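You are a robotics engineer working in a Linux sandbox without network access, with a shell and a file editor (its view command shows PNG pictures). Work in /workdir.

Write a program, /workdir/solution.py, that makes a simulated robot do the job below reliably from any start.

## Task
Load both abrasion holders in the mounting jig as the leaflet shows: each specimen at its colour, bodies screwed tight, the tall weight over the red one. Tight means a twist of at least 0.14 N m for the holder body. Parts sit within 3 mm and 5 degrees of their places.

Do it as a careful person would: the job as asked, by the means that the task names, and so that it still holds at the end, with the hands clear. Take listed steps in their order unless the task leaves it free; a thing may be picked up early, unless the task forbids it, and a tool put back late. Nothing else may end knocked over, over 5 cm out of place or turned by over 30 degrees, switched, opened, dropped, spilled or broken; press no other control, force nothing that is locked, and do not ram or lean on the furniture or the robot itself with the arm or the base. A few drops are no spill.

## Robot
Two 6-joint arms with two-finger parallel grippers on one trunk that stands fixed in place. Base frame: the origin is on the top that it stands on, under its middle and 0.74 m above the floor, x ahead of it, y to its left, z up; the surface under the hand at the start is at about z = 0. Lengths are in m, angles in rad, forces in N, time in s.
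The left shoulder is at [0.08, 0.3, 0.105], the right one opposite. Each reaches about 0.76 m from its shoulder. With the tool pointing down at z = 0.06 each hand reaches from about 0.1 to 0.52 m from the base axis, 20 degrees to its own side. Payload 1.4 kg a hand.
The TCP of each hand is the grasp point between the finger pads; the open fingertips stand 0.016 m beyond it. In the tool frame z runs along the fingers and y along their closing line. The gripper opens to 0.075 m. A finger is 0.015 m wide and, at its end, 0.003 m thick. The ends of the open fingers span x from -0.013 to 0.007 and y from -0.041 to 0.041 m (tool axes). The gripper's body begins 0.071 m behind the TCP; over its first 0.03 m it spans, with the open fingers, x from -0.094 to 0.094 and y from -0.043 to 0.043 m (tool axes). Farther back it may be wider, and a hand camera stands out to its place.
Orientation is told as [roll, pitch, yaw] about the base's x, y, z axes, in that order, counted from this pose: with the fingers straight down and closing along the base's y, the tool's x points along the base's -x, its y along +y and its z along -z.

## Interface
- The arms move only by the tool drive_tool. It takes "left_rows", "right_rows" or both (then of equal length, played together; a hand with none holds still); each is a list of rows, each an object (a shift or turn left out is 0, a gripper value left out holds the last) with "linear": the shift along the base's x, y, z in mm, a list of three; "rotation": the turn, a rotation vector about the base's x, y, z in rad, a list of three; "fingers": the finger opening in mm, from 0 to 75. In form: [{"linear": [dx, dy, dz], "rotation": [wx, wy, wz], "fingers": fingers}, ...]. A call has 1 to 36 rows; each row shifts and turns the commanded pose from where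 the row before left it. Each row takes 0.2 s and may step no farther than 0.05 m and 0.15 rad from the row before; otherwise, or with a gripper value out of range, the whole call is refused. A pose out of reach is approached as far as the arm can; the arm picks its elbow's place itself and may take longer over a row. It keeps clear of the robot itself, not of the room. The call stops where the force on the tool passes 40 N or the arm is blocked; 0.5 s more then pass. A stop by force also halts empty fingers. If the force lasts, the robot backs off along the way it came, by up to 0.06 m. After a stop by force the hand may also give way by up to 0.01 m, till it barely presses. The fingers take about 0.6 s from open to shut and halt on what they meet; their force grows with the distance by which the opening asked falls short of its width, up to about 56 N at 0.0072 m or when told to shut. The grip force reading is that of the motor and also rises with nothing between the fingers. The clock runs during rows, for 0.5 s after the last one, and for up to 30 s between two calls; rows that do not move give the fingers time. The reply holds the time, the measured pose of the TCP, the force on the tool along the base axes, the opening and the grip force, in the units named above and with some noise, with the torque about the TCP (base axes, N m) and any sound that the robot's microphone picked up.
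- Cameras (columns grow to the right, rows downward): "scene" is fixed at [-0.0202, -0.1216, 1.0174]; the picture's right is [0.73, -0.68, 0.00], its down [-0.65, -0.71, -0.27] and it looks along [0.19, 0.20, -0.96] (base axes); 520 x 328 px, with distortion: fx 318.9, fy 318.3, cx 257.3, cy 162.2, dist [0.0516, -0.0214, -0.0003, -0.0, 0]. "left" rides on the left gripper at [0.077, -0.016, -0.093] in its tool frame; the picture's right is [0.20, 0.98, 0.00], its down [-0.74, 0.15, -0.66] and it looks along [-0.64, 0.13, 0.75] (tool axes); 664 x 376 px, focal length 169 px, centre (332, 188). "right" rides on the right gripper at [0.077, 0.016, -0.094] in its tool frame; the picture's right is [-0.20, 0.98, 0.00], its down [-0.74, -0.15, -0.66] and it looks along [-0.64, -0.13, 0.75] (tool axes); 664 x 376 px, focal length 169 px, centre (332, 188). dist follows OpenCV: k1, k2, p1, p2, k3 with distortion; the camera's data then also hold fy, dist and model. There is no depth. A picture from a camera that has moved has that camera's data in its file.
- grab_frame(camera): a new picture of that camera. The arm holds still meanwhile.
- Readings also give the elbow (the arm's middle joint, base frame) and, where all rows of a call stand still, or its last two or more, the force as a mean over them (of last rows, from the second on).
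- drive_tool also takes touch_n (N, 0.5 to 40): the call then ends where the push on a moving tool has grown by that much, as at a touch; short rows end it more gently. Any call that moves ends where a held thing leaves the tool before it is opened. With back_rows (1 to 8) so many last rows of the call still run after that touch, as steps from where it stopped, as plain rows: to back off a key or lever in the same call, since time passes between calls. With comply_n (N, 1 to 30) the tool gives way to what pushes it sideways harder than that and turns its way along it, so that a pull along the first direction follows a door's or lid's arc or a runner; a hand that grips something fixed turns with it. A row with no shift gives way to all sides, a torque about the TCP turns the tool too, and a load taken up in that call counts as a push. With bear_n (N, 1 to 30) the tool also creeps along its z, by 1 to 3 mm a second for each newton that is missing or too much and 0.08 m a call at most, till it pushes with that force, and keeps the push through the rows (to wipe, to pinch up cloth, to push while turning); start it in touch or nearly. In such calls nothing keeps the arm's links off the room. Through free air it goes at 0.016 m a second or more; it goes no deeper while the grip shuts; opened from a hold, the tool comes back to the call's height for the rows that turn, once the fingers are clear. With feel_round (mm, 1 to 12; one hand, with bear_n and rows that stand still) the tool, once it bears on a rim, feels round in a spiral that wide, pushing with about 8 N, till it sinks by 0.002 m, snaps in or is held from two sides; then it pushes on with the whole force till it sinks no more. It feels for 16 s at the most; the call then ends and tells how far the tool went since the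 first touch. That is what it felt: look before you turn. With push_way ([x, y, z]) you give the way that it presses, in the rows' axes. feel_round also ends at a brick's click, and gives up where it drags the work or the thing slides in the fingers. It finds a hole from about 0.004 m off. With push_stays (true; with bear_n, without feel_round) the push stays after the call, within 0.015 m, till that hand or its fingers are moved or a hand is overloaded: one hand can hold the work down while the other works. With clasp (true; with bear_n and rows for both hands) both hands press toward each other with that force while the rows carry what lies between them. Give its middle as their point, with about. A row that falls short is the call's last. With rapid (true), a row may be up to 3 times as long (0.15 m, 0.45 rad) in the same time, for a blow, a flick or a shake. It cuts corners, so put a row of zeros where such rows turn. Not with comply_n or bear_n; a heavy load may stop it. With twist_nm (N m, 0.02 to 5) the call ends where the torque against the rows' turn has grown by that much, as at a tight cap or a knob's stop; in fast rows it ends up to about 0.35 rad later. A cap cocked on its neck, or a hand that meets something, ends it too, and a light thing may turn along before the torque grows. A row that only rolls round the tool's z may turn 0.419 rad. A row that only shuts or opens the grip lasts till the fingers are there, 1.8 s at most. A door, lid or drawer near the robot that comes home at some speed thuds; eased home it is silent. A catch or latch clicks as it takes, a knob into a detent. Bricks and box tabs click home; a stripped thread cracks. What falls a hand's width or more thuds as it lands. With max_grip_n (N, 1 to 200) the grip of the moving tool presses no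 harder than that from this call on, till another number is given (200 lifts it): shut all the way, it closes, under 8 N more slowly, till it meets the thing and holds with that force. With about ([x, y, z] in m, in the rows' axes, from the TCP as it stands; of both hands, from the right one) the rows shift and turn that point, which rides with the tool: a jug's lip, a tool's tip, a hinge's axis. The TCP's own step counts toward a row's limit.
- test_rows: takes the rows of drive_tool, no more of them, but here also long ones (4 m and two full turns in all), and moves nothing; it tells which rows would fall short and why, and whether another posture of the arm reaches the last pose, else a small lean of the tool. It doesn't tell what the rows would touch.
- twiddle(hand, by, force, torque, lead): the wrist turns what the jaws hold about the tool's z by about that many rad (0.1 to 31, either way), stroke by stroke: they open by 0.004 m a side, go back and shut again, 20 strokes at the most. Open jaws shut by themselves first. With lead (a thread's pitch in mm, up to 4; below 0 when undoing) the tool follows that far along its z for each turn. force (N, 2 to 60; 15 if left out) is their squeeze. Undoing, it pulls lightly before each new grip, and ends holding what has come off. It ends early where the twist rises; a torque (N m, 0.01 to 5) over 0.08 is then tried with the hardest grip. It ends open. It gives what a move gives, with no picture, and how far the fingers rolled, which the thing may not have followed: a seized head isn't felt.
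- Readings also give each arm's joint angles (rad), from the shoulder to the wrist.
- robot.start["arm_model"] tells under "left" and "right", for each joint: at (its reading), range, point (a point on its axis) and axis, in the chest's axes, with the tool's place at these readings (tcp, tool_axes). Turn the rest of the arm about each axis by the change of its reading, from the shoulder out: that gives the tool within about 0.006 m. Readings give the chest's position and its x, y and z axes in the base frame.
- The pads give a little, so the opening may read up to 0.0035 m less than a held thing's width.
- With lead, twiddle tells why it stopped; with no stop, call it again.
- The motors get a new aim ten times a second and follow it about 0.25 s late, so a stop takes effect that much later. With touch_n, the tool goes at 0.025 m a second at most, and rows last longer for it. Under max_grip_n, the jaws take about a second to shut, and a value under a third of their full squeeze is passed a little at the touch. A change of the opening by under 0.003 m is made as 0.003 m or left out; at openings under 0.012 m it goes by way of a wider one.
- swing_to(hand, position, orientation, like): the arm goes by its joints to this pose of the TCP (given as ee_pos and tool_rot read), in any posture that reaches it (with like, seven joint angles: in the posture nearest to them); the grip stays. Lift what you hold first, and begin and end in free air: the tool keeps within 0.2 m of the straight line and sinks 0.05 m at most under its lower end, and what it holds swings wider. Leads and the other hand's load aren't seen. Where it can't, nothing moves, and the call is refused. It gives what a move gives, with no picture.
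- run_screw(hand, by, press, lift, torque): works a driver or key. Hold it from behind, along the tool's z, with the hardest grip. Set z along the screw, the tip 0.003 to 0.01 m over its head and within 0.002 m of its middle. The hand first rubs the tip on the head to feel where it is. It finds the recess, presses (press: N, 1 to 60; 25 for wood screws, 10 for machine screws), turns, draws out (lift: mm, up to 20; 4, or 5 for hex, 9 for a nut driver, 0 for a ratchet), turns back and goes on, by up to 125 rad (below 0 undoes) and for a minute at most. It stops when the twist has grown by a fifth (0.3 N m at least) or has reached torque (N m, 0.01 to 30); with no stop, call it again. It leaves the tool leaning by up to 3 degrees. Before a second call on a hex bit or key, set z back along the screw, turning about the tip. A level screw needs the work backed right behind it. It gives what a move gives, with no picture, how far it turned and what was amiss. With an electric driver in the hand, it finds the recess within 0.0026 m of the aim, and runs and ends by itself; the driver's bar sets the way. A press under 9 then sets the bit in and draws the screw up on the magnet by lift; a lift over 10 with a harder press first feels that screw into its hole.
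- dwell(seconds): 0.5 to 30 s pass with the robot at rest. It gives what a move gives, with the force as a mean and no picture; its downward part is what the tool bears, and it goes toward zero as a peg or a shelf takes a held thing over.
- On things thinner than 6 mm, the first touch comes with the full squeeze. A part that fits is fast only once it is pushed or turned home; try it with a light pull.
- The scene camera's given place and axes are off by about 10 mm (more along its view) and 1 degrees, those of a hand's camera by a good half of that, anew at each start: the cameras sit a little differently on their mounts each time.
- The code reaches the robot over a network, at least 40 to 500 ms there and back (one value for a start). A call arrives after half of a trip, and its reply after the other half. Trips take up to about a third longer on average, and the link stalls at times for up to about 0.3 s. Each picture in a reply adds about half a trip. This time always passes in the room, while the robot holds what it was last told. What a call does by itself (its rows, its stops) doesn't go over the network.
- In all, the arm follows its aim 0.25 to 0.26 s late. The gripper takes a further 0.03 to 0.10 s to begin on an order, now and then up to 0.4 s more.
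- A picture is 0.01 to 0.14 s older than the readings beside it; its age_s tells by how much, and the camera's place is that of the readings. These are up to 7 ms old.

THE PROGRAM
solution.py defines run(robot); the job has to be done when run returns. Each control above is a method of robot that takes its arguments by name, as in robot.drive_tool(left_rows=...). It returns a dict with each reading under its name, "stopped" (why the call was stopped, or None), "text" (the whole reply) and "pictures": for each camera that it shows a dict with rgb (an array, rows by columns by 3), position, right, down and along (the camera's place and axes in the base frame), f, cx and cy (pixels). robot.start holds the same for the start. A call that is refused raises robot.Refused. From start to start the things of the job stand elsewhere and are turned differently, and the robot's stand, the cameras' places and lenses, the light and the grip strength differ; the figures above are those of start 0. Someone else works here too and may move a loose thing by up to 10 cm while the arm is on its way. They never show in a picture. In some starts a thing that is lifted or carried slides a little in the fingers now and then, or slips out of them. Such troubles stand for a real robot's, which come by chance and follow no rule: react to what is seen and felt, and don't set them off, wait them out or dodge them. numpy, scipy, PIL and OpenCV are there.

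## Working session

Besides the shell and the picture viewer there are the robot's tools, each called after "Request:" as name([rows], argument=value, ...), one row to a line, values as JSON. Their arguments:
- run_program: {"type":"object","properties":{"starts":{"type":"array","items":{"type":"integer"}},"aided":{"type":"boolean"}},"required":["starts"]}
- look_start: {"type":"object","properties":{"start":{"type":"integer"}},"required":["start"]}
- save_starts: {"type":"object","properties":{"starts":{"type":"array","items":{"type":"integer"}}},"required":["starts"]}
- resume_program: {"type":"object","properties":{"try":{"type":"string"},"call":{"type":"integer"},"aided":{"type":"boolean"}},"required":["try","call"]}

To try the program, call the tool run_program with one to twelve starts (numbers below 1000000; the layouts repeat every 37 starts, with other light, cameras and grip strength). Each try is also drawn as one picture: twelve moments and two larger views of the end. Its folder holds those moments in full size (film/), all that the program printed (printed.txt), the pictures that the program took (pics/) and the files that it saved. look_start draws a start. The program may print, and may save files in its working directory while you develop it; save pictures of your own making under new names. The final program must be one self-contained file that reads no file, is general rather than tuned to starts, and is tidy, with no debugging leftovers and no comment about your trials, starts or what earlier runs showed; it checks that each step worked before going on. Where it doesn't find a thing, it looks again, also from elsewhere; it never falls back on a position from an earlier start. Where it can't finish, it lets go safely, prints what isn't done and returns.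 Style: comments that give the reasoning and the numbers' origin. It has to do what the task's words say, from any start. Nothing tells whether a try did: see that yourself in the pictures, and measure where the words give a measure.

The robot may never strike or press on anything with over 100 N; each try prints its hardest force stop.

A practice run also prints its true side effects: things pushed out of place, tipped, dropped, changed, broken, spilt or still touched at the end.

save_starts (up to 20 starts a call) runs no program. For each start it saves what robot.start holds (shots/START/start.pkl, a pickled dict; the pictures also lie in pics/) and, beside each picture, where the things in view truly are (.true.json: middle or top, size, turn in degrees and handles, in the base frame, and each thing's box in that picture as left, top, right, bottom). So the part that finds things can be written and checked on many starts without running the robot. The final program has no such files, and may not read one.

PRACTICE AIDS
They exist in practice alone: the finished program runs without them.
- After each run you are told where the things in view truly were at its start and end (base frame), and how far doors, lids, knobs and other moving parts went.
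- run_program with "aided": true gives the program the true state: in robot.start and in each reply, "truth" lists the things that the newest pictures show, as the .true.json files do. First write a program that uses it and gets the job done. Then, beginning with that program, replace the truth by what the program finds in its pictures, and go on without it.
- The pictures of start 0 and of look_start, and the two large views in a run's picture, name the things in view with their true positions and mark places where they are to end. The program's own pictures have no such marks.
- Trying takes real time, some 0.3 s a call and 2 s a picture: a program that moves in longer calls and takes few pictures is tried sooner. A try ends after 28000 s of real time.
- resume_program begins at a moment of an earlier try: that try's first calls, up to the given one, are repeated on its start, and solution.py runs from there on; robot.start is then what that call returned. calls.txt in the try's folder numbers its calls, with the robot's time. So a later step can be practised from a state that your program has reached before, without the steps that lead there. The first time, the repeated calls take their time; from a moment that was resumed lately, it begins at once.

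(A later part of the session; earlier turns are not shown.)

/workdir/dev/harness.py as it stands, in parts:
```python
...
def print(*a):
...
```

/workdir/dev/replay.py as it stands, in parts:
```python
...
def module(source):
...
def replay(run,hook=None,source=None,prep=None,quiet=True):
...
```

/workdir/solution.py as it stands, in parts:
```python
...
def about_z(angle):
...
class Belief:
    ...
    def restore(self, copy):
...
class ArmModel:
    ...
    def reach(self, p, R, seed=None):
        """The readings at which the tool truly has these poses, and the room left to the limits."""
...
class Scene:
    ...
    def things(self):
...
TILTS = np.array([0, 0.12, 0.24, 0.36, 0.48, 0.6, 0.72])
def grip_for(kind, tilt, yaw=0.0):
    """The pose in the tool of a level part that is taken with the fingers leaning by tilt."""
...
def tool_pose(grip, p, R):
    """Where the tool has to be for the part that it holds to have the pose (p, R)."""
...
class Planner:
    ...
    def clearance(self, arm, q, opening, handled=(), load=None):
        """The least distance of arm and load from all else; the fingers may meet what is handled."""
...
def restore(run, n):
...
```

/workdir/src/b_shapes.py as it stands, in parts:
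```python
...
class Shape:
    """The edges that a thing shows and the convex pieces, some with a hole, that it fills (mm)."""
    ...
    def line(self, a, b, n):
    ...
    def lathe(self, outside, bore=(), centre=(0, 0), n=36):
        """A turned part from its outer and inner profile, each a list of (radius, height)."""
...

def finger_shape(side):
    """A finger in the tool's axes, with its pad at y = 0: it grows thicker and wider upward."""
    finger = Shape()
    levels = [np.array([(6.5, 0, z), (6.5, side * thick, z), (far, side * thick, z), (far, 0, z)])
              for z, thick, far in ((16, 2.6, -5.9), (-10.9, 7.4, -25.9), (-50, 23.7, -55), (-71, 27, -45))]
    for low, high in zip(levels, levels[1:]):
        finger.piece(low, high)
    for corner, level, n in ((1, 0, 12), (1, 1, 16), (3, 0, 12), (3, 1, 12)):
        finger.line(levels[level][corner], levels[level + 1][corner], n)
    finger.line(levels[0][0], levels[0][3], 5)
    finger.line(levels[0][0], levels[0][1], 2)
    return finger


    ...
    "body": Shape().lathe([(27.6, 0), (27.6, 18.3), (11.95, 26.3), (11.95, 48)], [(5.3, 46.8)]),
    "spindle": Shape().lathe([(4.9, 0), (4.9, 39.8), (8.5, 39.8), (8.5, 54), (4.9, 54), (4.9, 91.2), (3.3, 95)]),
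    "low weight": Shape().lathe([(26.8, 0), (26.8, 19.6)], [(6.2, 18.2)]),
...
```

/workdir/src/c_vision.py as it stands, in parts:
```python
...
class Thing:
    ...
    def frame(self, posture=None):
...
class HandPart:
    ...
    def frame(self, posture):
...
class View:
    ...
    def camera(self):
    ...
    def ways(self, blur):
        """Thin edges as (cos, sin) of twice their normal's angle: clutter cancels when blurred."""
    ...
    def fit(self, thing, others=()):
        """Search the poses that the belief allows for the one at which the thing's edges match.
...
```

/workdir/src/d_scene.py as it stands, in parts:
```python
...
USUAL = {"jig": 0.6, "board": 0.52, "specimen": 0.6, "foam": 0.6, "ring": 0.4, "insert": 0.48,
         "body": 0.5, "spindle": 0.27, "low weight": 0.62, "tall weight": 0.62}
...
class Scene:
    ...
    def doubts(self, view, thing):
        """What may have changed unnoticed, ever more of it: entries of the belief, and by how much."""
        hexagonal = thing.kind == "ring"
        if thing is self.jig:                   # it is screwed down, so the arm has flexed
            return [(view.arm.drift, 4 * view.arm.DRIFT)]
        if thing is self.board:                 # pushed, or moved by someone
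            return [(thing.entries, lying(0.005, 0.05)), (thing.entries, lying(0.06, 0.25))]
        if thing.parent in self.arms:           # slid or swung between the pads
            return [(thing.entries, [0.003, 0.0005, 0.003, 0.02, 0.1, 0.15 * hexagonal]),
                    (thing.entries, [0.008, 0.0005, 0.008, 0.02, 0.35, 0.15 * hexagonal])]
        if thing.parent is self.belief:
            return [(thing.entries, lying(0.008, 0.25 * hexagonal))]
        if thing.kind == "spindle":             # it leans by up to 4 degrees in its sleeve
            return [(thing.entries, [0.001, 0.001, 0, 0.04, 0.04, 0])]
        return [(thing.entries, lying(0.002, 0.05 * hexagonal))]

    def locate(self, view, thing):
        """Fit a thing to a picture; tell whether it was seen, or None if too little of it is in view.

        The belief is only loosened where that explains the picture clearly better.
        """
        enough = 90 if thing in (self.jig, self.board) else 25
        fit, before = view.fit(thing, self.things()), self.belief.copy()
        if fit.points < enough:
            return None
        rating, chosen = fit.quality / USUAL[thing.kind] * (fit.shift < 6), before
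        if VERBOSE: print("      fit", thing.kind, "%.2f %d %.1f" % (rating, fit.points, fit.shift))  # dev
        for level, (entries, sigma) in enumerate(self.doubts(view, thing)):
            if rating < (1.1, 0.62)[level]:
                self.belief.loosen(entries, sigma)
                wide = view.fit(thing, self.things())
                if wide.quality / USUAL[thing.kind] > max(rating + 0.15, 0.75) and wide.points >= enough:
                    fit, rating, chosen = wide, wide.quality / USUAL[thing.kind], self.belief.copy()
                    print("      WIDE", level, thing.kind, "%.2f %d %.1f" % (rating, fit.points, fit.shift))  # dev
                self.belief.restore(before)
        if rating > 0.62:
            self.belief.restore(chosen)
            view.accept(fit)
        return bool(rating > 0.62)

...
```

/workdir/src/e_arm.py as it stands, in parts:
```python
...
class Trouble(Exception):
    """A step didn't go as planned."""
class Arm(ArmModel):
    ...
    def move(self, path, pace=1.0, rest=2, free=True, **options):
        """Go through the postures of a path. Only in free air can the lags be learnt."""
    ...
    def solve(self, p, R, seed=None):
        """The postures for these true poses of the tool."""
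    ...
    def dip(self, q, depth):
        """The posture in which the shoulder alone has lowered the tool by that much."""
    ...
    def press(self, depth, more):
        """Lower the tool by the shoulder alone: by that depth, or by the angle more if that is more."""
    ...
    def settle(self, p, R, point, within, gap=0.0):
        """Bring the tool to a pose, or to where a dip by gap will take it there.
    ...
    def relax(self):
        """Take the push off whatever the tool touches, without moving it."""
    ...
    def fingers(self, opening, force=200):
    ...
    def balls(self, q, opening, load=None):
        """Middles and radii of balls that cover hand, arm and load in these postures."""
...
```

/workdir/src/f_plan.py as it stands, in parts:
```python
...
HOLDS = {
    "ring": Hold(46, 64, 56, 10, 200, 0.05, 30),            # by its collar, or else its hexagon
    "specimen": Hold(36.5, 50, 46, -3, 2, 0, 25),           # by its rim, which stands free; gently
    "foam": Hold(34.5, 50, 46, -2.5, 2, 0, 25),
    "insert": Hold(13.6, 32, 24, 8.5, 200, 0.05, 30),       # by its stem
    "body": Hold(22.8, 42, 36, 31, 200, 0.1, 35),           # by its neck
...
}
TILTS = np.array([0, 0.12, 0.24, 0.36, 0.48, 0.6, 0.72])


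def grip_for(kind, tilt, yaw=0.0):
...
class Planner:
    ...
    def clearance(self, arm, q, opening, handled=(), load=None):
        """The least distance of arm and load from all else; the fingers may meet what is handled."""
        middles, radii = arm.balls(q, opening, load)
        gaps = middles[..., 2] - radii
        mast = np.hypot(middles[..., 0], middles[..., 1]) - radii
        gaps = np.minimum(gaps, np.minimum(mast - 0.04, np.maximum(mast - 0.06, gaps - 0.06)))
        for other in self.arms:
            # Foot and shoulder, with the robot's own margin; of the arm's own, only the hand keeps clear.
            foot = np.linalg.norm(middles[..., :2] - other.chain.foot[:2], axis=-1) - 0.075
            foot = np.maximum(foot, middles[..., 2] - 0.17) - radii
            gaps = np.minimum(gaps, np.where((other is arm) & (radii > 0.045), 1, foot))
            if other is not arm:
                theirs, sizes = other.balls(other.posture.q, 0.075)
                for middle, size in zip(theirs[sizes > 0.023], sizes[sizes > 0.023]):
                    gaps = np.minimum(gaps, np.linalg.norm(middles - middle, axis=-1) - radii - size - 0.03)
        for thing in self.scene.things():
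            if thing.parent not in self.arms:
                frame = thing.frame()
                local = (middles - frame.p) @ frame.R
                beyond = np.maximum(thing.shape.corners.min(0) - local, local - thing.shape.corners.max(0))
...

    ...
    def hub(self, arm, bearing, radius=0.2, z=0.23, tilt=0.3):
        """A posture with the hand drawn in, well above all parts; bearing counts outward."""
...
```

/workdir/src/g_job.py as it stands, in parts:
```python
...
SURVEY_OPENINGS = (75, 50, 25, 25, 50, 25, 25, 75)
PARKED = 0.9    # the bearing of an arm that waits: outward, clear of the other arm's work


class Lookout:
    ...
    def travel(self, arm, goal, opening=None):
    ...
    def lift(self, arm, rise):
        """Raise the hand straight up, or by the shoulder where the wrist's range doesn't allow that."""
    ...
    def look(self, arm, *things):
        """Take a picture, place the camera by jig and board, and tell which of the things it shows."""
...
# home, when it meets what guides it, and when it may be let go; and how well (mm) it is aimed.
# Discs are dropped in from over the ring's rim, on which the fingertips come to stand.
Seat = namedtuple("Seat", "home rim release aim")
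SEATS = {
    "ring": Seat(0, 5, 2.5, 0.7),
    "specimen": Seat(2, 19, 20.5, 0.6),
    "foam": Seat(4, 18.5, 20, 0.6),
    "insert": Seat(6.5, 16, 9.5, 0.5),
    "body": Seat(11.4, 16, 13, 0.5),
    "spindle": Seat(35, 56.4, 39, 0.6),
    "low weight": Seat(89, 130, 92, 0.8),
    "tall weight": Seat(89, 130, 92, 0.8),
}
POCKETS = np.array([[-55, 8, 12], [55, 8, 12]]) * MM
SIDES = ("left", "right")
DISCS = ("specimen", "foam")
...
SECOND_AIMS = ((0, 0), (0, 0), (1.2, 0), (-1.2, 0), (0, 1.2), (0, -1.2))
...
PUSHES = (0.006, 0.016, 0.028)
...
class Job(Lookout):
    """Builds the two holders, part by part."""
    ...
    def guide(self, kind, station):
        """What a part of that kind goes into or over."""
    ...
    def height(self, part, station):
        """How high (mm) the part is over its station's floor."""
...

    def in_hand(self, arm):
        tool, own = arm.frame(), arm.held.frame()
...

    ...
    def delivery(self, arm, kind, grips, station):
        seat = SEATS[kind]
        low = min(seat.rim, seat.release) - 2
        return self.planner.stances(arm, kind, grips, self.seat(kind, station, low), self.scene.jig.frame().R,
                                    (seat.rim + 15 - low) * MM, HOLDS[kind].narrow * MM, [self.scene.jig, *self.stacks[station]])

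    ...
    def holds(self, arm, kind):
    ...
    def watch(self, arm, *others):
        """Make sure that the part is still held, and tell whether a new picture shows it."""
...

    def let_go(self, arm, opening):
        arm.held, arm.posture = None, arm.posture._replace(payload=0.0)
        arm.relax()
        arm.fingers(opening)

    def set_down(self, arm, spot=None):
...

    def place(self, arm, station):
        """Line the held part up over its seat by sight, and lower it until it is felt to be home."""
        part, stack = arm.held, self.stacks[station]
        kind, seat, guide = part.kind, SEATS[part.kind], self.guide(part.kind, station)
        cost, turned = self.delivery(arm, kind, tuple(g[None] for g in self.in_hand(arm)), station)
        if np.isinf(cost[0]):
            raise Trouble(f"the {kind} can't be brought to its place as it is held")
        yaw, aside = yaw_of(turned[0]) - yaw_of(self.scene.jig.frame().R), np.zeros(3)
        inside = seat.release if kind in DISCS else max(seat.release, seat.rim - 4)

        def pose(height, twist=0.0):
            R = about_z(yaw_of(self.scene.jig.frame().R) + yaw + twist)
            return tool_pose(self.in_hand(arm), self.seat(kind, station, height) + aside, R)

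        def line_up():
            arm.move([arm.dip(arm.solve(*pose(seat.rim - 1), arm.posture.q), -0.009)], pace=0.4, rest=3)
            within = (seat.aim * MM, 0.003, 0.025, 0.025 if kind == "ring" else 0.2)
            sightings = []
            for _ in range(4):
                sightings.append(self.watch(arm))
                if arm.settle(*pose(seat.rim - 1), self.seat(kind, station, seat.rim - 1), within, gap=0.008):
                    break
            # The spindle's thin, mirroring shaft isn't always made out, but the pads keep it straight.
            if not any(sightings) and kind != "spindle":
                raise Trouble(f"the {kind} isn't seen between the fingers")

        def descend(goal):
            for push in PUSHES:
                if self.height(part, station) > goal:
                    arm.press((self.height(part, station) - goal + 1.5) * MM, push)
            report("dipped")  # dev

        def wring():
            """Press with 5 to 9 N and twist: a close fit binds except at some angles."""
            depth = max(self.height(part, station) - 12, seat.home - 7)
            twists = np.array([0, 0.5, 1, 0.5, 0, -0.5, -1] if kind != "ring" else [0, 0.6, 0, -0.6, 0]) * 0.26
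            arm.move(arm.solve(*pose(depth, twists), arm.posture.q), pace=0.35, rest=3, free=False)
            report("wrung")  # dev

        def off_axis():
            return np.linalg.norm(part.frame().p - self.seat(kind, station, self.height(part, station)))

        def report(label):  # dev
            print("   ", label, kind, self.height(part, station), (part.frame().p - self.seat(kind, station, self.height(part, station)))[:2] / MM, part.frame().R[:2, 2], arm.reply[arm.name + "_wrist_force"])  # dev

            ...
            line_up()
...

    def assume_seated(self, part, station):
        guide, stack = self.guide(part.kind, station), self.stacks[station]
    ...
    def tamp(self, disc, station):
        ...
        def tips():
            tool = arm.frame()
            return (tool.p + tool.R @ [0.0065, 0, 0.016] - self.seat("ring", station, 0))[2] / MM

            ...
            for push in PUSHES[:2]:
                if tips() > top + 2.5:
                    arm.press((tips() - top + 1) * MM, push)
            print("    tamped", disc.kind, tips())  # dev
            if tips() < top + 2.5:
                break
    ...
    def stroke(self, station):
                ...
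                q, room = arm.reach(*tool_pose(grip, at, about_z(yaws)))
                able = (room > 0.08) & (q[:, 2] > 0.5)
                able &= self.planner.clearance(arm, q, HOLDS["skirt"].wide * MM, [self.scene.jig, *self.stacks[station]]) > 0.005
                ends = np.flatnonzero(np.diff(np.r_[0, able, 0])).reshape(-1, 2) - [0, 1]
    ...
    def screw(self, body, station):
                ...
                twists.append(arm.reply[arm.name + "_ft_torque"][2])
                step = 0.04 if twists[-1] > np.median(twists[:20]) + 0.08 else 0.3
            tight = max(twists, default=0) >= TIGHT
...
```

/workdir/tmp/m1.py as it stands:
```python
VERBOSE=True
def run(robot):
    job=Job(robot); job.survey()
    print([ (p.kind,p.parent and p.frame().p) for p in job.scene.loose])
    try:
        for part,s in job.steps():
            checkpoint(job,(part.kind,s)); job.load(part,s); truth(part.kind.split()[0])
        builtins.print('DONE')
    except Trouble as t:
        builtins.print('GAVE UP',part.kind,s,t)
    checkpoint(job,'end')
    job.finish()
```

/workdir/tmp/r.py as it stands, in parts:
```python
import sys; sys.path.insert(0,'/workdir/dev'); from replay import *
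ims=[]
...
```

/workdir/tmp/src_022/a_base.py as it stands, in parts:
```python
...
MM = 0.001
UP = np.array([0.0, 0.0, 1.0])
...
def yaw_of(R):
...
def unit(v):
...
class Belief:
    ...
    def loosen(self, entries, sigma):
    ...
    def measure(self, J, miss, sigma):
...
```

```bash
cd /workdir; awk '/== ck 127/,/== ck 279/' runs/023_start7/out.txt | grep -v -e 'fit jig' -e 'fit board' | cut -c1-160 | head -40; python dev/moves.py 023_start7 'blue spec' | awk '$1>126' | head -60;  awk '/== ck 77|== ck 78/,/== ck 127/' runs/023_start7/out.txt | grep -v -e 'fit jig' -e 'fit board' | cut -c1-160 | head -30; python dev/moves.py 023_start7 ring body insert weight board| awk '$1>50 && $1<128'
```

```text
== ck 127 ('specimen', 0)
  choose specimen 0 left 2.228 take 1.43 tilt 0.6 None
      fit specimen 0.90 55 1.3
      fit specimen 0.78 54 1.5
      fit specimen 0.84 54 0.8
      settle left [-1.1  0.6 -3.6 -1.3  1.5  0.6]
      settle left [-0.1  0.5 -0.7  1.7  2.5  2.8]
      fit specimen 0.85 54 0.9
      settle left [-0.7  0.6 -0.6  0.1  0.9  1.6]
      fit specimen 0.83 54 0.2
   gripped specimen 0.037 2.1
      fit specimen 0.89 42 2.1
      fit specimen 0.79 42 1.4
      fit ring 0.68 118 1.2
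      fit specimen 0.80 42 1.7
      settle left [-0.3 -2.5  0.2 -0.4  1.   6.3]
      settle left [ 1.  -0.3  0.6  7.7  3.7 29.6]
      settle left [-0.7  0.8 -0.3  9.6 14.3 39.6]
      settle left [ 0.4  0.6  1.  10.1 11.4 42.8]
      settle left [ 0.8  0.7  1.1 14.6  2.6 23.4]
      settle left [ 0.9  0.5  1.3 14.9  2.8 23.2]
      settle left [ 0.  -0.6  1.6  7.  14.4 37.4]
      fit specimen 0.77 42 1.6
      settle left [-0.2 -0.3  1.8  8.8 16.9 36.5]
    dipped specimen 23.057 [ 0.157 -0.117] [-0.025  0.018] [-4.5, 6.5, 4.7]
      fit ring 0.73 101 0.6
    placed specimen 2.0 [0. 0.] [0. 0.] [-1.1, -0.5, -3.9]
    shown 1.0
      settle left [ -0.6   1.4 -14.8   8.2   9.6  -4.1]
      settle left [ 1.7 -1.8  3.5  2.7  6.   5.9]
      settle left [ 1.1 -0.9  2.6  4.5  7.5  5.7]
    tamped specimen 12.079
    tamped specimen 12.688
    tamped specimen 12.902
    tamped specimen 12.83
specimen: the specimen doesn't lie flat
    shown 1.0
      settle left [-0.4  0.3 -9.9  1.4  2.7  1.8]
      settle left [ 1.3 -0.5  0.6  3.1 -1.9 -3.8]
    tamped specimen 12.78
140 blue specimen disc (0.422, 0.18, 0.048) -94.0 1
142 blue specimen disc (0.342, -0.036, 0.05) -136.0 2
144 blue specimen disc (0.341, -0.035, 0.039) -136.0 2
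146 blue specimen disc (0.34, -0.037, 0.039) -137.0 3
147 blue specimen disc (0.342, -0.039, 0.04) -138.0 3
148 blue specimen disc (0.341, -0.038, 0.038) -138.0 3
149 blue specimen disc (0.34, -0.038, 0.038) -137.0 3
150 blue specimen disc (0.339, -0.038, 0.038) -137.0 3
151 blue specimen disc (0.341, -0.037, 0.038) -137.0 3
153 blue specimen disc (0.34, -0.037, 0.037) -137.0 3
154 blue specimen disc (0.34, -0.037, 0.037) -138.0 3
155 blue specimen disc (0.34, -0.038, 0.037) -138.0 3
157 blue specimen disc (0.341, -0.038, 0.022) -140.0 25
168 blue specimen disc (0.341, -0.038, 0.022) -139.0 27
192 blue specimen disc (0.341, -0.038, 0.022) -139.0 28
196 blue specimen disc (0.342, -0.038, 0.022) -138.0 28
208 blue specimen disc (0.341, -0.038, 0.022) -138.0 28
233 blue specimen disc (0.342, -0.038, 0.022) -139.0 28
236 blue specimen disc (0.342, -0.037, 0.022) -138.0 28
254 blue specimen disc (0.342, -0.038, 0.022) -137.0 28
257 blue specimen disc (0.342, -0.037, 0.022) -137.0 28
277 blue specimen disc (0.341, -0.036, 0.015) -135.0 0
339 blue specimen disc (0.341, -0.036, 0.015) -134.0 0
428 blue specimen disc (0.341, -0.036, 0.015) -137.0 0
498 blue specimen disc (0.341, -0.036, 0.015) -136.0 1
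499 blue specimen disc (0.341, -0.035, 0.015) -136.0 1
500 blue specimen disc (0.341, -0.035, 0.015) -136.0 0
508 blue specimen disc (0.341, -0.035, 0.015) -137.0 0
509 blue specimen disc (0.341, -0.036, 0.015) -137.0 1
518 blue specimen disc (0.341, -0.035, 0.015) -137.0 1
== ck 78 ('ring', 1)
  choose ring 1 left 0.938 take 0.676 tilt 0.36 None
      fit ring 1.08 144 0.4
      fit insert 0.12 90 2.6
ring: things don't lie as they did
   find insert 0.99 [ 0.35 -0.25  0.  ] False
   find insert 1.04 [ 0.211 -0.034  0.   ] True
   find insert 0.73 [ 0.35  -0.247  0.   ] False
   find insert 0.51 [ 0.207 -0.203  0.   ] False
  choose ring 1 right 0.439 take 0.406 tilt 0.0 None
      fit ring 1.33 154 1.2
      fit ring 1.09 153 0.8
      fit ring 0.97 152 1.5
      settle right [-0.5 -0.  -2.  -2.5  1.5  4.9]
      settle right [  1.2   0.9   1.1   3.9 -16.2   4.1]
      settle right [-0.5  0.2  1.1  1.1 -6.6  1.2]
      fit ring 0.96 148 0.8
      settle right [-0.1  0.7  1.4  2.1 -8.3  4.7]
      settle right [-1.  -0.4  0.1 -1.9  3.9 -4.1]
      fit ring 1.01 148 0.9
   gripped ring 0.043 59.1
      fit ring 1.25 125 0.9
      fit ring 1.15 127 1.0
      fit ring 1.09 128 0.5
      settle right [-1.1 -0.1 -0.9 -0.5  7.  -0.7]
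      settle right [-0.2 -0.2 -0.7  0.2  4.7  8. ]
      fit ring 1.10 128 0.4
      settle right [-0.5 -0.3 -0.5 -0.8  7.5  7.2]
    dipped ring 0.43 [-0.679 -0.641] [0.003 0.007] [-1.6, -1.7, 1.6]
      fit ring 1.04 139 0.4
62 holder ring (0.301, 0.227, 0.008) 139.0 0
63 holder ring (0.299, 0.228, 0.033) 139.0 0
65 holder ring (0.342, -0.036, 0.045) 90.0 4
67 holder ring (0.343, -0.038, 0.038) 90.0 5
69 holder ring (0.338, -0.032, 0.031) 90.0 3
70 holder ring (0.341, -0.037, 0.031) 90.0 4
71 holder ring (0.34, -0.036, 0.031) 90.0 4
72 holder ring (0.341, -0.036, 0.031) 90.0 4
74 holder ring (0.34, -0.035, 0.023) 90.0 3
76 holder ring (0.34, -0.035, 0.02) 90.0 0
79 holder insert (0.208, -0.033, 0.01) 62.0 0
114 holder ring (0.201, -0.212, 0.035) 15.0 1
116 holder ring (0.341, -0.145, 0.042) 30.0 0
118 holder ring (0.343, -0.144, 0.033) 30.0 1
121 holder ring (0.342, -0.144, 0.033) 30.0 1
122 holder ring (0.34, -0.145, 0.023) 30.0 1
123 holder ring (0.34, -0.145, 0.02) 30.0 1
125 holder ring (0.34, -0.145, 0.02) 30.0 0
```

```bash
cd /workdir
cat > dev/inhand.py <<'EOF'
"""inhand.py run...: believed minus true place (mm; along the camera's bearing, across, up) of held parts, relative to the last placed ring or the board"""
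import sys; sys.path.insert(0,'/workdir/dev'); from replay import *
NAMES={'ring':'ring','specimen':'specimen disc','foam':'foam','insert':'insert','body':'body','spindle':'spindle','low weight':'low','tall weight':'tall'}
def go(run):
    known={}; rows=[]
    def hook(G,v,t,good,n):
        if t.parent not in getattr(G,'JOB',G.SCENE).arms: return
        tr=G.LAST.get('truth') or []
        f=t.frame(v.posture); c=f.p+f.R[:,2]*t.shape.corners[:,2].max()/2
        near=lambda name,c:min([x for x in tr if name in x['name']],key=lambda x:np.linalg.norm(np.subtract(x['centre'],c)),default=None)
        x=near(NAMES[t.kind],c)
        rings=[s[0] for s in G.JOB.stacks if s]
        if not x or not rings: return
        ring=min(rings,key=lambda r:np.linalg.norm(r.frame().p-c)); rp=ring.frame().p+[0,0,.008]
        if np.linalg.norm((rp-c)[:2])>0.03: return
        y=near('ring',rp)
        if y and np.linalg.norm(np.subtract(y['centre'],rp))<0.02: known[ring]=np.array(y['centre'])
        if ring not in known: return
        e=((c-rp)-(np.array(x['centre'])-known[ring]))*1000
        w=G.unit((c-v.camera().p)*[1,1,0]); tool=t.parent.frame(v.posture)
        rows.append((t,n,np.arccos(-tool.R[2,2]),e@w,np.cross(w,e)[2],e[2],np.degrees(np.arccos(min(1,f.R[2,2])))-x['tilt']))
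    replay(run,hook)
    last=None
    for r in rows:
        if r[0] is not last: print('\n%s %-11s %d tilt %.2f:'%(run[-6:],r[0].kind,r[1],r[2]),end=''); k=0
        k+=1; last=r[0]
        if k<5: print('  [%4.1f %4.1f %4.1f|%2.0f]'%r[3:],end='')
    print()
for run in sys.argv[1:]: go(run)
EOF
(python dev/inhand.py 023_start0 023_start1 > tmp/i1.txt &  python dev/inhand.py 023_start4 023_start7 > tmp/i2.txt; wait); cat tmp/i1.txt tmp/i2.txt
```

```text
DONE

start0 specimen    114 tilt 0.02:  [-0.3  0.4 -0.6| 1]  [-0.3 -0.1 -0.1|-0]  [ 0.1  0.4  0.0|-1]  [-0.3 -0.1  0.3|-1]
start0 specimen    152 tilt 0.02:  [-0.3  0.4 -0.3|-0]  [-0.6 -0.1 -0.6|-1]  [-0.9  0.0 -0.6|-1]  [-0.8  0.0 -0.5|-1]
start0 foam        191 tilt 0.04:  [ 2.0  0.9 -5.2| 6]  [ 1.7  0.4 -3.7|-6]
start0 foam        221 tilt 0.03:  [-0.0  0.6 -3.3| 5]  [ 0.3  0.5 -3.5|-4]  [ 0.6 -0.2 -3.4|-6]
start0 insert      253 tilt 0.01:  [ 2.8  0.2  0.1| 1]  [ 2.4  0.3 -0.1|-1]  [ 2.2  0.8 -0.4|-1]
start0 insert      278 tilt 0.23:  [ 0.6 -0.4 -0.5| 1]  [ 0.8  0.6 -0.7|-0]  [ 0.2 -0.1 -0.7|-1]
start0 body        305 tilt 0.12:  [-0.2  0.4 -0.0| 0]  [-0.3  0.6 -0.2|-0]  [-0.0  0.3  0.8|-1]
start0 body        396 tilt 0.01:  [-0.0 -0.2 -0.1|-1]  [ 0.2 -0.7 -0.3|-1]  [-0.3 -0.2 -0.5|-0]
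start0 spindle     494 tilt 0.23:  [ 3.3 -1.3 -1.3| 1]  [ 5.0 -1.3 -6.9| 3]  [ 7.4 -0.4 -6.9|-3]  [ 9.3 -1.1 -6.2|-8]
start0 spindle     551 tilt 0.13:  [16.1 -1.0 -3.9| 9]  [13.8 -1.3 -0.2|-6]  [13.1 -0.9  2.7|-17]  [12.7 -0.9  2.8|-16]
start0 low weight  634 tilt 0.21:  [ 0.6  0.8 -0.6|-0]  [ 1.2  0.2 -0.6|-0]  [ 0.3  0.6 -0.4| 0]
start0 tall weight 662 tilt 0.22:  [ 0.2  0.1  0.5|-1]  [ 0.2 -0.0  0.5|-0]  [-0.1  0.0  0.9|-0]  [-0.1  0.1  0.7|-0]
GAVE UP foam 0 the foam isn't found

start1 specimen    123 tilt 0.02:  [ 0.7  0.3 -0.0|-0]  [ 1.0  0.2  0.3|-0]
start1 specimen    154 tilt 0.01:  [ 0.2 -0.1 -0.3| 0]  [-8.6  0.6  5.7|12]  [-1.6 -0.5  4.3|-13]  [-1.7 -0.5  1.1|-5]
DONE

start4 specimen    126 tilt 0.12:  [-0.8 -0.1 -0.5| 1]  [-0.2 -0.4 -0.6| 0]  [-0.4 -0.0 -0.8| 0]  [-0.2 -0.3 -0.6| 0]
start4 specimen    163 tilt 0.40:  [ 0.3  0.1 -0.3|-1]  [ 0.2  0.3 -0.2|-1]  [-0.4  0.3 -0.0|-1]
start4 foam        198 tilt 0.11:  [ 0.4  0.5 -0.8|-0]  [-0.3 -0.0 -1.3| 2]  [ 0.5 -0.6 -0.8| 1]
start4 foam        232 tilt 0.35:  [ 1.7  0.5 -0.7| 0]  [ 1.0  0.7 -0.2| 0]  [ 0.8  0.4 -0.5| 1]  [ 1.8  0.4 -0.9| 1]
start4 insert      284 tilt 0.11:  [ 1.1  0.2 -0.2|-1]  [ 1.1  0.6  0.4|-0]  [ 0.5  0.3 -0.4| 0]
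start4 insert      311 tilt 0.48:  [ 2.4  0.0 -1.1| 0]  [ 2.5  0.6 -0.6|-1]  [ 2.7  0.5 -1.2|-0]
start4 body        337 tilt 0.35:  [-0.5 -0.1  0.4| 1]  [ 0.3 -0.2  0.6|-1]  [-0.0  0.2  0.6|-1]
start4 body        436 tilt 0.71:  [ 1.8 -0.2 -0.7| 0]  [ 1.8  0.6 -0.1|-1]  [ 2.2  0.4 -0.7|-0]  [ 1.7  0.1 -0.9|-1]
start4 spindle     653 tilt 0.32:  [-0.3 -0.9  0.5|-1]  [-0.6 -0.1  0.6| 1]
start4 spindle     687 tilt 0.50:  [12.2 -0.3 -5.0| 2]  [11.7 -0.0 -3.4| 1]  [11.9 -0.0 -4.2| 1]  [14.5  0.1 -5.6|-7]
start4 low weight  741 tilt 0.36:  [ 0.9 -0.4 -0.4| 0]  [ 0.5 -0.6  0.0| 0]  [ 0.7 -0.8 -0.5|-0]
start4 tall weight 769 tilt 0.24:  [ 1.0 -1.0 -0.6| 1]  [-0.1 -0.4 -0.9| 0]  [ 0.1 -0.0 -1.0|-0]  [-0.1 -0.4 -0.8|-0]
DONE

start7 specimen    143 tilt 0.64:  [-1.5  1.2 -0.0|-1]  [-1.1  0.9 -0.1|-1]  [-1.4  0.7 -0.6|-1]
start7 specimen    294 tilt 0.38:  [-0.3  0.4 -0.1|-1]  [-0.2  0.4  0.4|-1]  [ 0.3  1.6 -0.2|-1]
start7 foam        330 tilt 0.12:  [ 0.4  1.2 -0.8| 0]  [-0.5  1.0 -0.1|-0]  [ 0.1  1.3 -0.5| 0]
start7 foam        361 tilt 0.35:  [ 0.3  0.9 -0.1|-1]  [ 0.8  0.6 -0.6|-0]  [-0.1  0.8 -0.7| 1]  [ 0.3  0.7 -0.7| 0]
start7 insert      403 tilt 0.14:  [ 1.7  1.4 -1.0|-2]  [ 1.1  1.4 -1.7|-2]  [ 1.5  1.5 -1.6|-1]  [ 1.4  1.5 -1.4|-2]
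start7 insert      448 tilt 0.70:  [ 0.7  0.6 -0.2|-1]  [ 1.3  0.8 -0.1| 1]  [ 0.5  0.2 -0.7| 1]  [ 0.5  0.9 -0.4| 1]
start7 body        488 tilt 0.11:  [ 1.3  0.9 -0.9|-1]  [ 2.2 -0.4 -0.9|-1]  [ 2.7 -0.5 -0.9|-1]  [ 2.3  0.3 -0.5|-1]
start7 body        609 tilt 0.02:  [ 0.9 -0.2 -0.6|-1]  [ 0.4 -0.5 -0.8| 0]  [ 0.8 -0.2 -0.9| 0]
start7 spindle     715 tilt 0.34:  [ 1.2 -1.1 -0.9|-1]  [ 0.9 -1.4 -0.0| 0]  [ 1.1 -0.9 -0.3|-1]  [ 1.6 -1.1 -0.9|-0]
start7 spindle     754 tilt 0.47:  [ 0.2 -0.3  0.7| 0]  [ 0.3  0.5 -0.0|-0]  [-0.2 -0.2  0.2| 0]
start7 low weight  783 tilt 0.34:  [ 0.8 -0.6 -0.4|-1]  [ 0.3 -1.1  0.2| 1]  [ 0.6 -0.7  0.3| 0]  [ 0.2 -0.7 -0.0| 0]
start7 tall weight 825 tilt 0.21:  [ 0.0  0.2 -0.3|-1]  [ 0.3  0.3  0.1| 0]  [ 0.6 -0.6 -0.6| 0]
```

```bash
cd /workdir; awk '/== ck 416/,/turned 1.2/' runs/023_start4/out.txt | grep -v -e 'fit jig' -e 'fit board' -e settle| cut -c1-160 | head -60; grep -h stroke runs/023*/out.txt
```

```text
== ck 416 ('body', 1)
  choose body 1 left 2.175 take 1.138 tilt 0.72 None
      fit body 0.91 113 2.0
      fit body 0.94 113 1.3
      fit body 0.85 116 2.4
      fit body 0.86 115 0.8
      fit body 0.86 114 0.6
   gripped body 0.023 52.6
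      fit body 0.92 90 1.3
      fit body 0.95 89 0.5
      fit ring 0.84 62 0.6
      fit body 1.06 89 0.2
      fit body 0.99 89 0.6
      fit body 0.95 89 0.3
      fit body 0.96 89 0.3
    dipped body 12.627 [ 0.108 -1.232] [ 0.004 -0.003] [-1.8, 1.5, 0.3]
      fit body 0.94 112 1.3
    placed body 11.687 [-0.196 -0.275] [ 0.002 -0.002] [-0.4, 0.7, -3.3]
   stroke left 0.622 1.702
body: the left arm can't reach there
   stroke left -0.378 1.702
body: the left arm can't reach there
   stroke left -1.378 1.702
body: the left arm can't reach there
   stroke left -2.378 1.702
body: the left arm can't reach there
   stroke right 0.285 0.785
      fit body 0.97 113 1.2
      fit body 1.11 112 1.4
    turned 0.6 11.307 [0.09 0.1 ]
      fit body 1.08 112 0.7
    turned 1.2 11.219 [0.09 0.1  0.1  0.1 ]
   stroke left 3.3 3.3
   stroke left 3.3 3.3
   stroke left 3.3 3.3
   stroke left 0.622 1.702
   stroke left -0.378 1.702
   stroke left -1.378 1.702
   stroke left -2.378 1.702
   stroke right 0.285 0.785
   stroke left 3.3 3.3
   stroke right 3.3 3.3
```

```bash
cd /workdir; cat > tmp/t1.py <<'EOF'
import sys; sys.path.insert(0,'/workdir/dev'); from replay import *
G=module('/workdir/runs/023_start4/solution.py'); G.LIVE=None
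job=G.restore('023_start4',638)
for st in (0,1):
  yaws=np.arange(0,2*np.pi,np.pi/24); at=job.stacks[st][-1].frame().p
  for arm in job.arms:
    for tilt in G.TILTS[:5]:
        grip=G.grip_for('skirt',tilt); q,room=arm.reach(*G.tool_pose(grip,at,G.about_z(yaws)))
        cl=job.planner.clearance(arm,q,0.07,[job.scene.jig,*job.stacks[st]])
        print(st,arm.name[0],tilt,''.join('r' if r<0.08 else 'e' if e<0.5 else 'c' if c<0.005 else '.' for r,e,c in zip(room,q[:,2],cl)))
print([(t.kind,(t.frame().p*1000).round()) for t in job.scene.things()])
EOF
python tmp/t1.py
```

```text
0 l 0.0 ccccccccccrrrrrrrrrrrrrrrrcccccccccccccccccccccc
0 l 0.12 cccccccccrrrrrrrrrrrrrrrrrrccccccccccccccccccccc
0 l 0.24 cccccccccrrrrrrrrrrrrrrrrrrccccccccccccccccccccc
0 l 0.36 ccccccccrrrrrrrrrrrrrrrrrrrccccccccccccccccccccc
0 l 0.48 cccccccrrrrrrrrrrrrrrrrrrrrrcccccccccccccccccccc
0 r 0.0 ......................rrrrrrrrrrrrrrrr..........
0 r 0.12 .....................rrrrrrrrrrrrrrrrr..........
0 r 0.24 .....................rrrrrrrrrrrrrrrrrr.........
0 r 0.36 ....................rrrrrrrrrrrrrrrrrrr.........
0 r 0.48 ...........ccccc....rrrrrrrrrrrrrrrrrrrr........
1 l 0.0 rrrrrrrrrrrrrrrrrrrrrrrrrrrrrrrrrrrrrrrrrrrrrrrr
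1 l 0.12 rrrrrrrrrrrrrrrrrrrrrrrrrrrrrrrrrrrrrrrrrrrrrrrr
1 l 0.24 rrrrrrrrrrrrrrrrrrrrrrrrrrrrrrrrrrrrrrrrrrrrrrrr
1 l 0.36 rrrrrrrrrrrrrrrrrrrrrrrrrrrrrrrrrecccccccccccccc
1 l 0.48 ccrrrrrrrrrrrrrrrrrrrrrrrrrrrrrrcccccccccccccccc
1 r 0.0 ....................rrrrrrrrrrrrrrrr............
1 r 0.12 ...................rrrrrrrrrrrrrrrrr............
1 r 0.24 ...................rrrrrrrrrrrrrrrrrr...........
1 r 0.36 ..................rrrrrrrrrrrrrrrrrrr...........
1 r 0.48 ..................rrrrrrrrrrrrrrrrrrrrcc........
[('jig', array([335., -94.,   0.])), ('board', array([416., 134.,   0.])), ('leaflet', array([ 625., -121.,    0.])), ('specimen', array([344., -38.,  14.])), ('specimen', array([ 343., -148.,   14.])), ('foam', array([344., -38.,  16.])), ('foam', array([ 343., -148.,   16.])), ('spindle', array([376.,  77.,  10.])), ('spindle', array([435.,  68.,  10.])), ('ring', array([ 343., -148.,   12.])), ('ring', array([344., -38.,  12.])), ('insert', array([ 343., -149.,   18.])), ('insert', array([344., -38.,  18.])), ('body', array([ 343., -149.,   21.])), ('body', array([344., -38.,  20.])), ('low weight', array([ 359., -423.,    0.])), ('tall weight', array([ 202., -381.,    0.]))]
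```

```bash
cd /workdir; cat > tmp/t1.py <<'EOF'
import sys; sys.path.insert(0,'/workdir/dev'); from replay import *
def prep(G):
    old=G.Job.let_go
    def let_go(s,arm,o):
        part=arm.held
        if part and part.kind in G.DISCS:
            tool=arm.frame(); c=np.array([[6.5,18.5,16],[-6,18.5,16],[6.5,-18.5,16],[-6,-18.5,16]])*1e-3@tool.R.T+tool.p
            print(G.N,part.kind,'tilt %.2f'%np.arccos(-tool.R[2,2]),'disc %.1f'%s.height(part,0),'corners',(c[:,2]*1e3-12).round(1),'in hand',(s.in_hand(arm)[0]*1e3).round(1), arm.reply[arm.name+'_wrist_force'])
            if sum(len(x) for x in s.stacks)==5: raise End()
        old(s,arm,o)
    G.Job.let_go=let_go
for r in sys.argv[1:]: replay(r,prep=prep)
EOF
(python tmp/t1.py 023_start7 > tmp/i1.txt & python tmp/t1.py 023_start4 > tmp/i2.txt; wait); cat tmp/i1.txt tmp/i2.txt
```

```text
155 specimen tilt 0.65 disc 23.1 corners [17.6 25.2 17.1 24.7] in hand [-0.3  0.2 14. ] [-4.5, 6.5, 4.7]
303 specimen tilt 0.38 disc 21.0 corners [16.5 21.1 16.1 20.8] in hand [-1.   0.1 14. ] [-7.6, 10.0, 0.5]
337 foam tilt 0.14 disc 20.9 corners [16.7 18.4 16.5 18.2] in hand [-0.6  0.  12.6] [-7.1, 7.8, 2.4]
377 foam tilt 0.35 disc 21.2 corners [15.5 19.8 15.8 20.1] in hand [-0.9  0.4 12.8] [-2.2, 2.6, 4.8]

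136 specimen tilt 0.13 disc 20.2 corners [16.5 18.1 16.6 18.1] in hand [-1.1 -0.1 13.3] [-3.6, 2.9, 2.5]
172 specimen tilt 0.39 disc 20.6 corners [15.8 20.5 15.5 20.2] in hand [-1.5 -0.1 13.9] [-0.7, -0.5, 6.2]
206 foam tilt 0.09 disc 17.7 corners [17.  18.1 16.6 17.7] in hand [-0.9  0.1 15.7] [-0.7, -0.6, 2.5]
257 foam tilt 0.33 disc 21.1 corners [15.9 20.  15.9 19.9] in hand [-1.7  0.2 13.3] [-2.1, 0.8, 4.8]
```

```bash
cd /workdir; python - <<'EOF'
import re
def sub(p,a,b,cnt=1):
    s=open(p).read(); assert s.count(a)>=1,(p,a); open(p,'w').write(s.replace(a,b) if cnt==0 else s.replace(a,b,cnt))
# 1 the other arm is parked before this one moves
sub('src/f_plan.py','''                theirs, sizes = other.balls(other.posture.q, 0.075)
''','''                theirs, sizes = other.balls(self.hub(other, PARKED), 0.075)
''')
sub('src/f_plan.py','TILTS = np.array([0, 0.12, 0.24, 0.36, 0.48, 0.6, 0.72])\n','TILTS = np.array([0, 0.12, 0.24, 0.36, 0.48, 0.6, 0.72])\nPARKED = 0.9    # the bearing of an arm while the other one works: outward, clear of it\n')
sub('src/g_job.py',"PARKED = 0.9    # the bearing of an arm that waits: outward, clear of the other arm's work\n","")
# 2 wide fits in hand
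sub('src/d_scene.py','''            return [(thing.entries, [0.003, 0.0005, 0.003, 0.02, 0.1, 0.15 * hexagonal]),
                    (thing.entries, [0.008, 0.0005, 0.008, 0.02, 0.35, 0.15 * hexagonal])]''',
'''            # A lean toward the camera looks much like a shift, so it is the last thing assumed.
            return [(thing.entries, [0.003, 0.0003, 0.003, 0, 0.01, 0.15 * hexagonal]),
                    (thing.entries, [0.008, 0.0005, 0.008, 0.01, 0.2, 0.15 * hexagonal])]''')
sub('src/d_scene.py','''        for level, (entries, sigma) in enumerate(self.doubts(view, thing)):
            if rating < (1.1, 0.62)[level]:
                self.belief.loosen(entries, sigma)
                wide = view.fit(thing, self.things())
                if wide.quality / USUAL[thing.kind] > max(rating + 0.15, 0.75) and wide.points >= enough:''',
'''        clearly = 0.3 if thing.parent in self.arms else 0.15
        for level, (entries, sigma) in enumerate(self.doubts(view, thing)):
            if rating < (1.1, 0.62)[level]:
                self.belief.loosen(entries, sigma)
                wide = view.fit(thing, self.things())
                if wide.quality / USUAL[thing.kind] > max(rating + clearly, 0.75) and wide.points >= enough:''')
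# 3 spindle tip
sub('src/b_shapes.py','''def finger_shape(side):''','''def spindle_shape():
    """A shaft with a collar. Its lower end mirrors the ground, and a dark bore would pass for it."""
    spindle = Shape().lathe([(4.9, 0), (4.9, 39.8), (8.5, 39.8), (8.5, 54), (4.9, 54), (4.9, 91.2), (3.3, 95)])
    above = spindle.points[:, 2] > 0
    spindle.points, spindle.ways = spindle.points[above], spindle.ways[above]
    return spindle


def finger_shape(side):''')
sub('src/b_shapes.py','''"spindle": Shape().lathe([(4.9, 0), (4.9, 39.8), (8.5, 39.8), (8.5, 54), (4.9, 54), (4.9, 91.2), (3.3, 95)]),''','''"spindle": spindle_shape(),''')

s=open('src/g_job.py').read()
a=s.index('    def place(self, arm, station):'); b=s.index('    def assume_seated(')
s=s[:a]+'''    def place(self, arm, station):
        """Bring the held part to its seat, let it go there, and see that it has stayed."""
        part, stack = arm.held, self.stacks[station]
        cost, turned = self.delivery(arm, part.kind, tuple(g[None] for g in self.in_hand(arm)), station)
        if np.isinf(cost[0]):
            raise Trouble(f"the {part.kind} can't be brought to its place as it is held")
        yaw = yaw_of(turned[0]) - yaw_of(self.scene.jig.frame().R)

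        def pose(height, aside=0.0, twist=0.0):
            R = about_z(yaw_of(self.scene.jig.frame().R) + yaw + twist)
            return tool_pose(self.in_hand(arm), self.seat(part.kind, station, height) + aside, R)

        self.travel(arm, arm.solve(*pose(SEATS[part.kind].rim + 15)))
        self.watch(arm, *stack[:1], *stack[4:])
        if part.kind in DISCS:
            # The fingers don't fit into the ring, and touching its rim would push them aside:
            # the disc is dropped in with the fingertips 3.5 mm over the rim.
            p, R = self.in_hand(arm)
            height = SEATS[part.kind].rim + 3.5 - ((FINGERTIPS - p) @ R)[:, 2].min() / MM
            self.line_up(arm, station, lambda: pose(height), height, 0)
        else:
            self.insert(arm, station, pose)
            arm.relax()
        if not self.holds(arm, part.kind):
            raise Trouble(f"the {part.kind} has slipped out of the fingers")
        self.let_go(arm, HOLDS[part.kind].narrow * MM)
        self.assume_seated(part, station)
        self.lift(arm, 0.01 if part.kind == "spindle" else 0.02)
        seen = self.look(arm, *dict.fromkeys([stack[0]] if part.kind in DISCS else [stack[0], part]))[1][-1]
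        print("    placed", part.kind, seen, self.height(part, station), self.off_axis(part, station))  # dev

    def line_up(self, arm, station, pose, height, gap):
        """Look and correct in turn, until the held part is at that pose, or a dip by gap over it."""
        kind, sightings = arm.held.kind, []
        arm.move([arm.dip(arm.solve(*pose(), arm.posture.q), -gap - 0.001)], pace=0.4, rest=3)
        within = (SEATS[kind].aim * MM, 0.003 if gap else 0.002, 0.025, 0.025 if kind == "ring" else 0.2)
        for _ in range(4):
            sightings.append(self.watch(arm))
            if arm.settle(*pose(), self.seat(kind, station, height), within, gap):
                break
        # The spindle's thin, mirroring shaft isn't always made out, but the pads keep it straight.
        if not any(sightings) and kind != "spindle":
            raise Trouble(f"the {kind} isn't seen between the fingers")

    def insert(self, arm, station, pose):
        """Lower the held part until it is felt to be home; if it meets a rim, aim anew."""
        part, seat = arm.held, SEATS[arm.held.kind]
        inside = max(seat.release, seat.rim - 4)

        def height():
            return self.height(part, station)

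        def descend(goal):
            for push in PUSHES:
                if height() > goal:
                    arm.press((height() - goal + 1.5) * MM, push)
            report("dipped")  # dev

        def wring():
            """Press with 5 to 9 N and twist: a close fit binds except at some angles."""
            twists = np.array([0, 0.6, 0, -0.6, 0] if part.kind == "ring" else [0, 0.5, 1, 0.5, 0, -0.5, -1]) * 0.26
            path = arm.solve(*pose(max(height() - 12, seat.home - 7), aside, twists), arm.posture.q)
            arm.move(path, pace=0.35, rest=3, free=False)
            report("wrung")  # dev

        def guided():
            return self.off_axis(part, station) < 6.5

        def report(label):  # dev
            print("   ", label, part.kind, height(), (part.frame().p - self.seat(part.kind, station, height()))[:2] / MM, part.frame().R[:2, 2], arm.reply[arm.name + "_wrist_force"])  # dev

        for aim in SECOND_AIMS:
            aside = about_z(yaw_of(arm.frame().R)) @ [*aim, 0] * MM
            self.line_up(arm, station, lambda: pose(seat.rim - 1, aside), seat.rim - 1, 0.008)
            descend(inside)
            if height() > inside:
                wring()
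            if height() < inside:
                break
            # It stands on the rim, which tells its height better than the pictures did, and it
            # may have been pushed about between the fingers.
            self.belief.loosen(part.entries, [0.001, 0, 0.001, 0, 0.01, 0])
            own, under = part.frame(), self.guide(part.kind, station).frame()
            J = (np.r_[UP, np.cross(own.p, UP)] @ (own.J - under.J))[None]
            self.belief.measure(J, [np.clip(seat.rim - height(), -3, 3) * MM], 0.001)
            report("blocked")  # dev
        else:
            raise Trouble(f"the {part.kind} doesn't go into its place")
        if height() > seat.release + 4 and guided():
            arm.move(arm.line(*pose(seat.release - 2, aside)), pace=0.25, rest=3, free=False)
            descend(seat.release)
        for _ in range(2):
            if height() > seat.release and guided():
                wring()
        if height() > seat.release + 1 or not guided():
            for back in (height() + 2, seat.rim + 10):
                arm.move(arm.line(*pose(back, aside)), pace=0.25, free=False)
            raise Trouble(f"the {part.kind} doesn't go home")

'''+s[b:]
s=s.replace('''    def in_hand(self, arm):''','''    def off_axis(self, part, station):
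        """How far (mm) the part is from its station's axis."""
        return np.linalg.norm(part.frame().p - self.seat(part.kind, station, self.height(part, station))) / MM

    def in_hand(self, arm):''')
s=s.replace('''        arm.held, arm.posture = None, arm.posture._replace(payload=0.0)
        arm.relax()
        arm.fingers(opening)''','''        arm.held, arm.posture = None, arm.posture._replace(payload=0.0)
        if relax:
            arm.relax()
        arm.fingers(opening)''').replace("def let_go(self, arm, opening):","def let_go(self, arm, opening, relax=True):")
s=s.replace('''            self.insert(arm, station, pose)
            arm.relax()
''','''            self.insert(arm, station, pose)
''').replace("self.let_go(arm, HOLDS[part.kind].narrow * MM)","self.let_go(arm, HOLDS[part.kind].narrow * MM, part.kind not in DISCS)")
s=s.replace('''"specimen": Seat(2, 19, 20.5, 0.6),
    "foam": Seat(4, 18.5, 20, 0.6),''','''"specimen": Seat(2, 16, 22.5, 0.5),
    "foam": Seat(4, 16, 22, 0.5),''')
s=s.replace('''# Discs are dropped in from over the ring's rim, on which the fingertips come to stand.
''','')
s=s.replace('''        low = min(seat.rim, seat.release) - 2
''','''        low = seat.release - 2
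''').replace("(seat.rim + 15 - low) * MM","(seat.rim + 18 - low) * MM").replace("pose(SEATS[part.kind].rim + 15)","pose(SEATS[part.kind].rim + 18)")
s=s.replace('SIDES = (','FINGERTIPS = np.array([[6.5, 0, 16], [-6, 0, 16]]) * MM     # the corners of their ends, in the tool\nSIDES = (')
s=s.replace('''            return (tool.p + tool.R @ [0.0065, 0, 0.016] - self.seat("ring", station, 0))[2] / MM''','''            return (tool.p + FINGERTIPS @ tool.R.T - self.seat("ring", station, 0))[:, 2].min() / MM''')
s=s.replace("if tips() > top + 2.5:","if tips() > top + 3:").replace("if tips() < top + 2.5:","if tips() < top + 3:")
s=s.replace('''                able = (room > 0.08) & (q[:, 2] > 0.5)
''','''                above = arm.reach(*tool_pose(grip, at + HOLDS["skirt"].lift * MM * UP, about_z(yaws)))[1]
                able = (np.minimum(room, above) > 0.08) & (q[:, 2] > 0.5)
''')
s=s.replace('''                step = 0.04 if twists[-1] > np.median(twists[:20]) + 0.08 else 0.3''','''                step = 0.04 if twists[-1] > np.median(twists[:20]) + 0.08 else 0.12 if self.turned[station] > 11.5 else 0.3''')
open('src/g_job.py','w').write(s)
EOF
python dev/build.py tmp/m1.py
```

```text
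2010 lines
```

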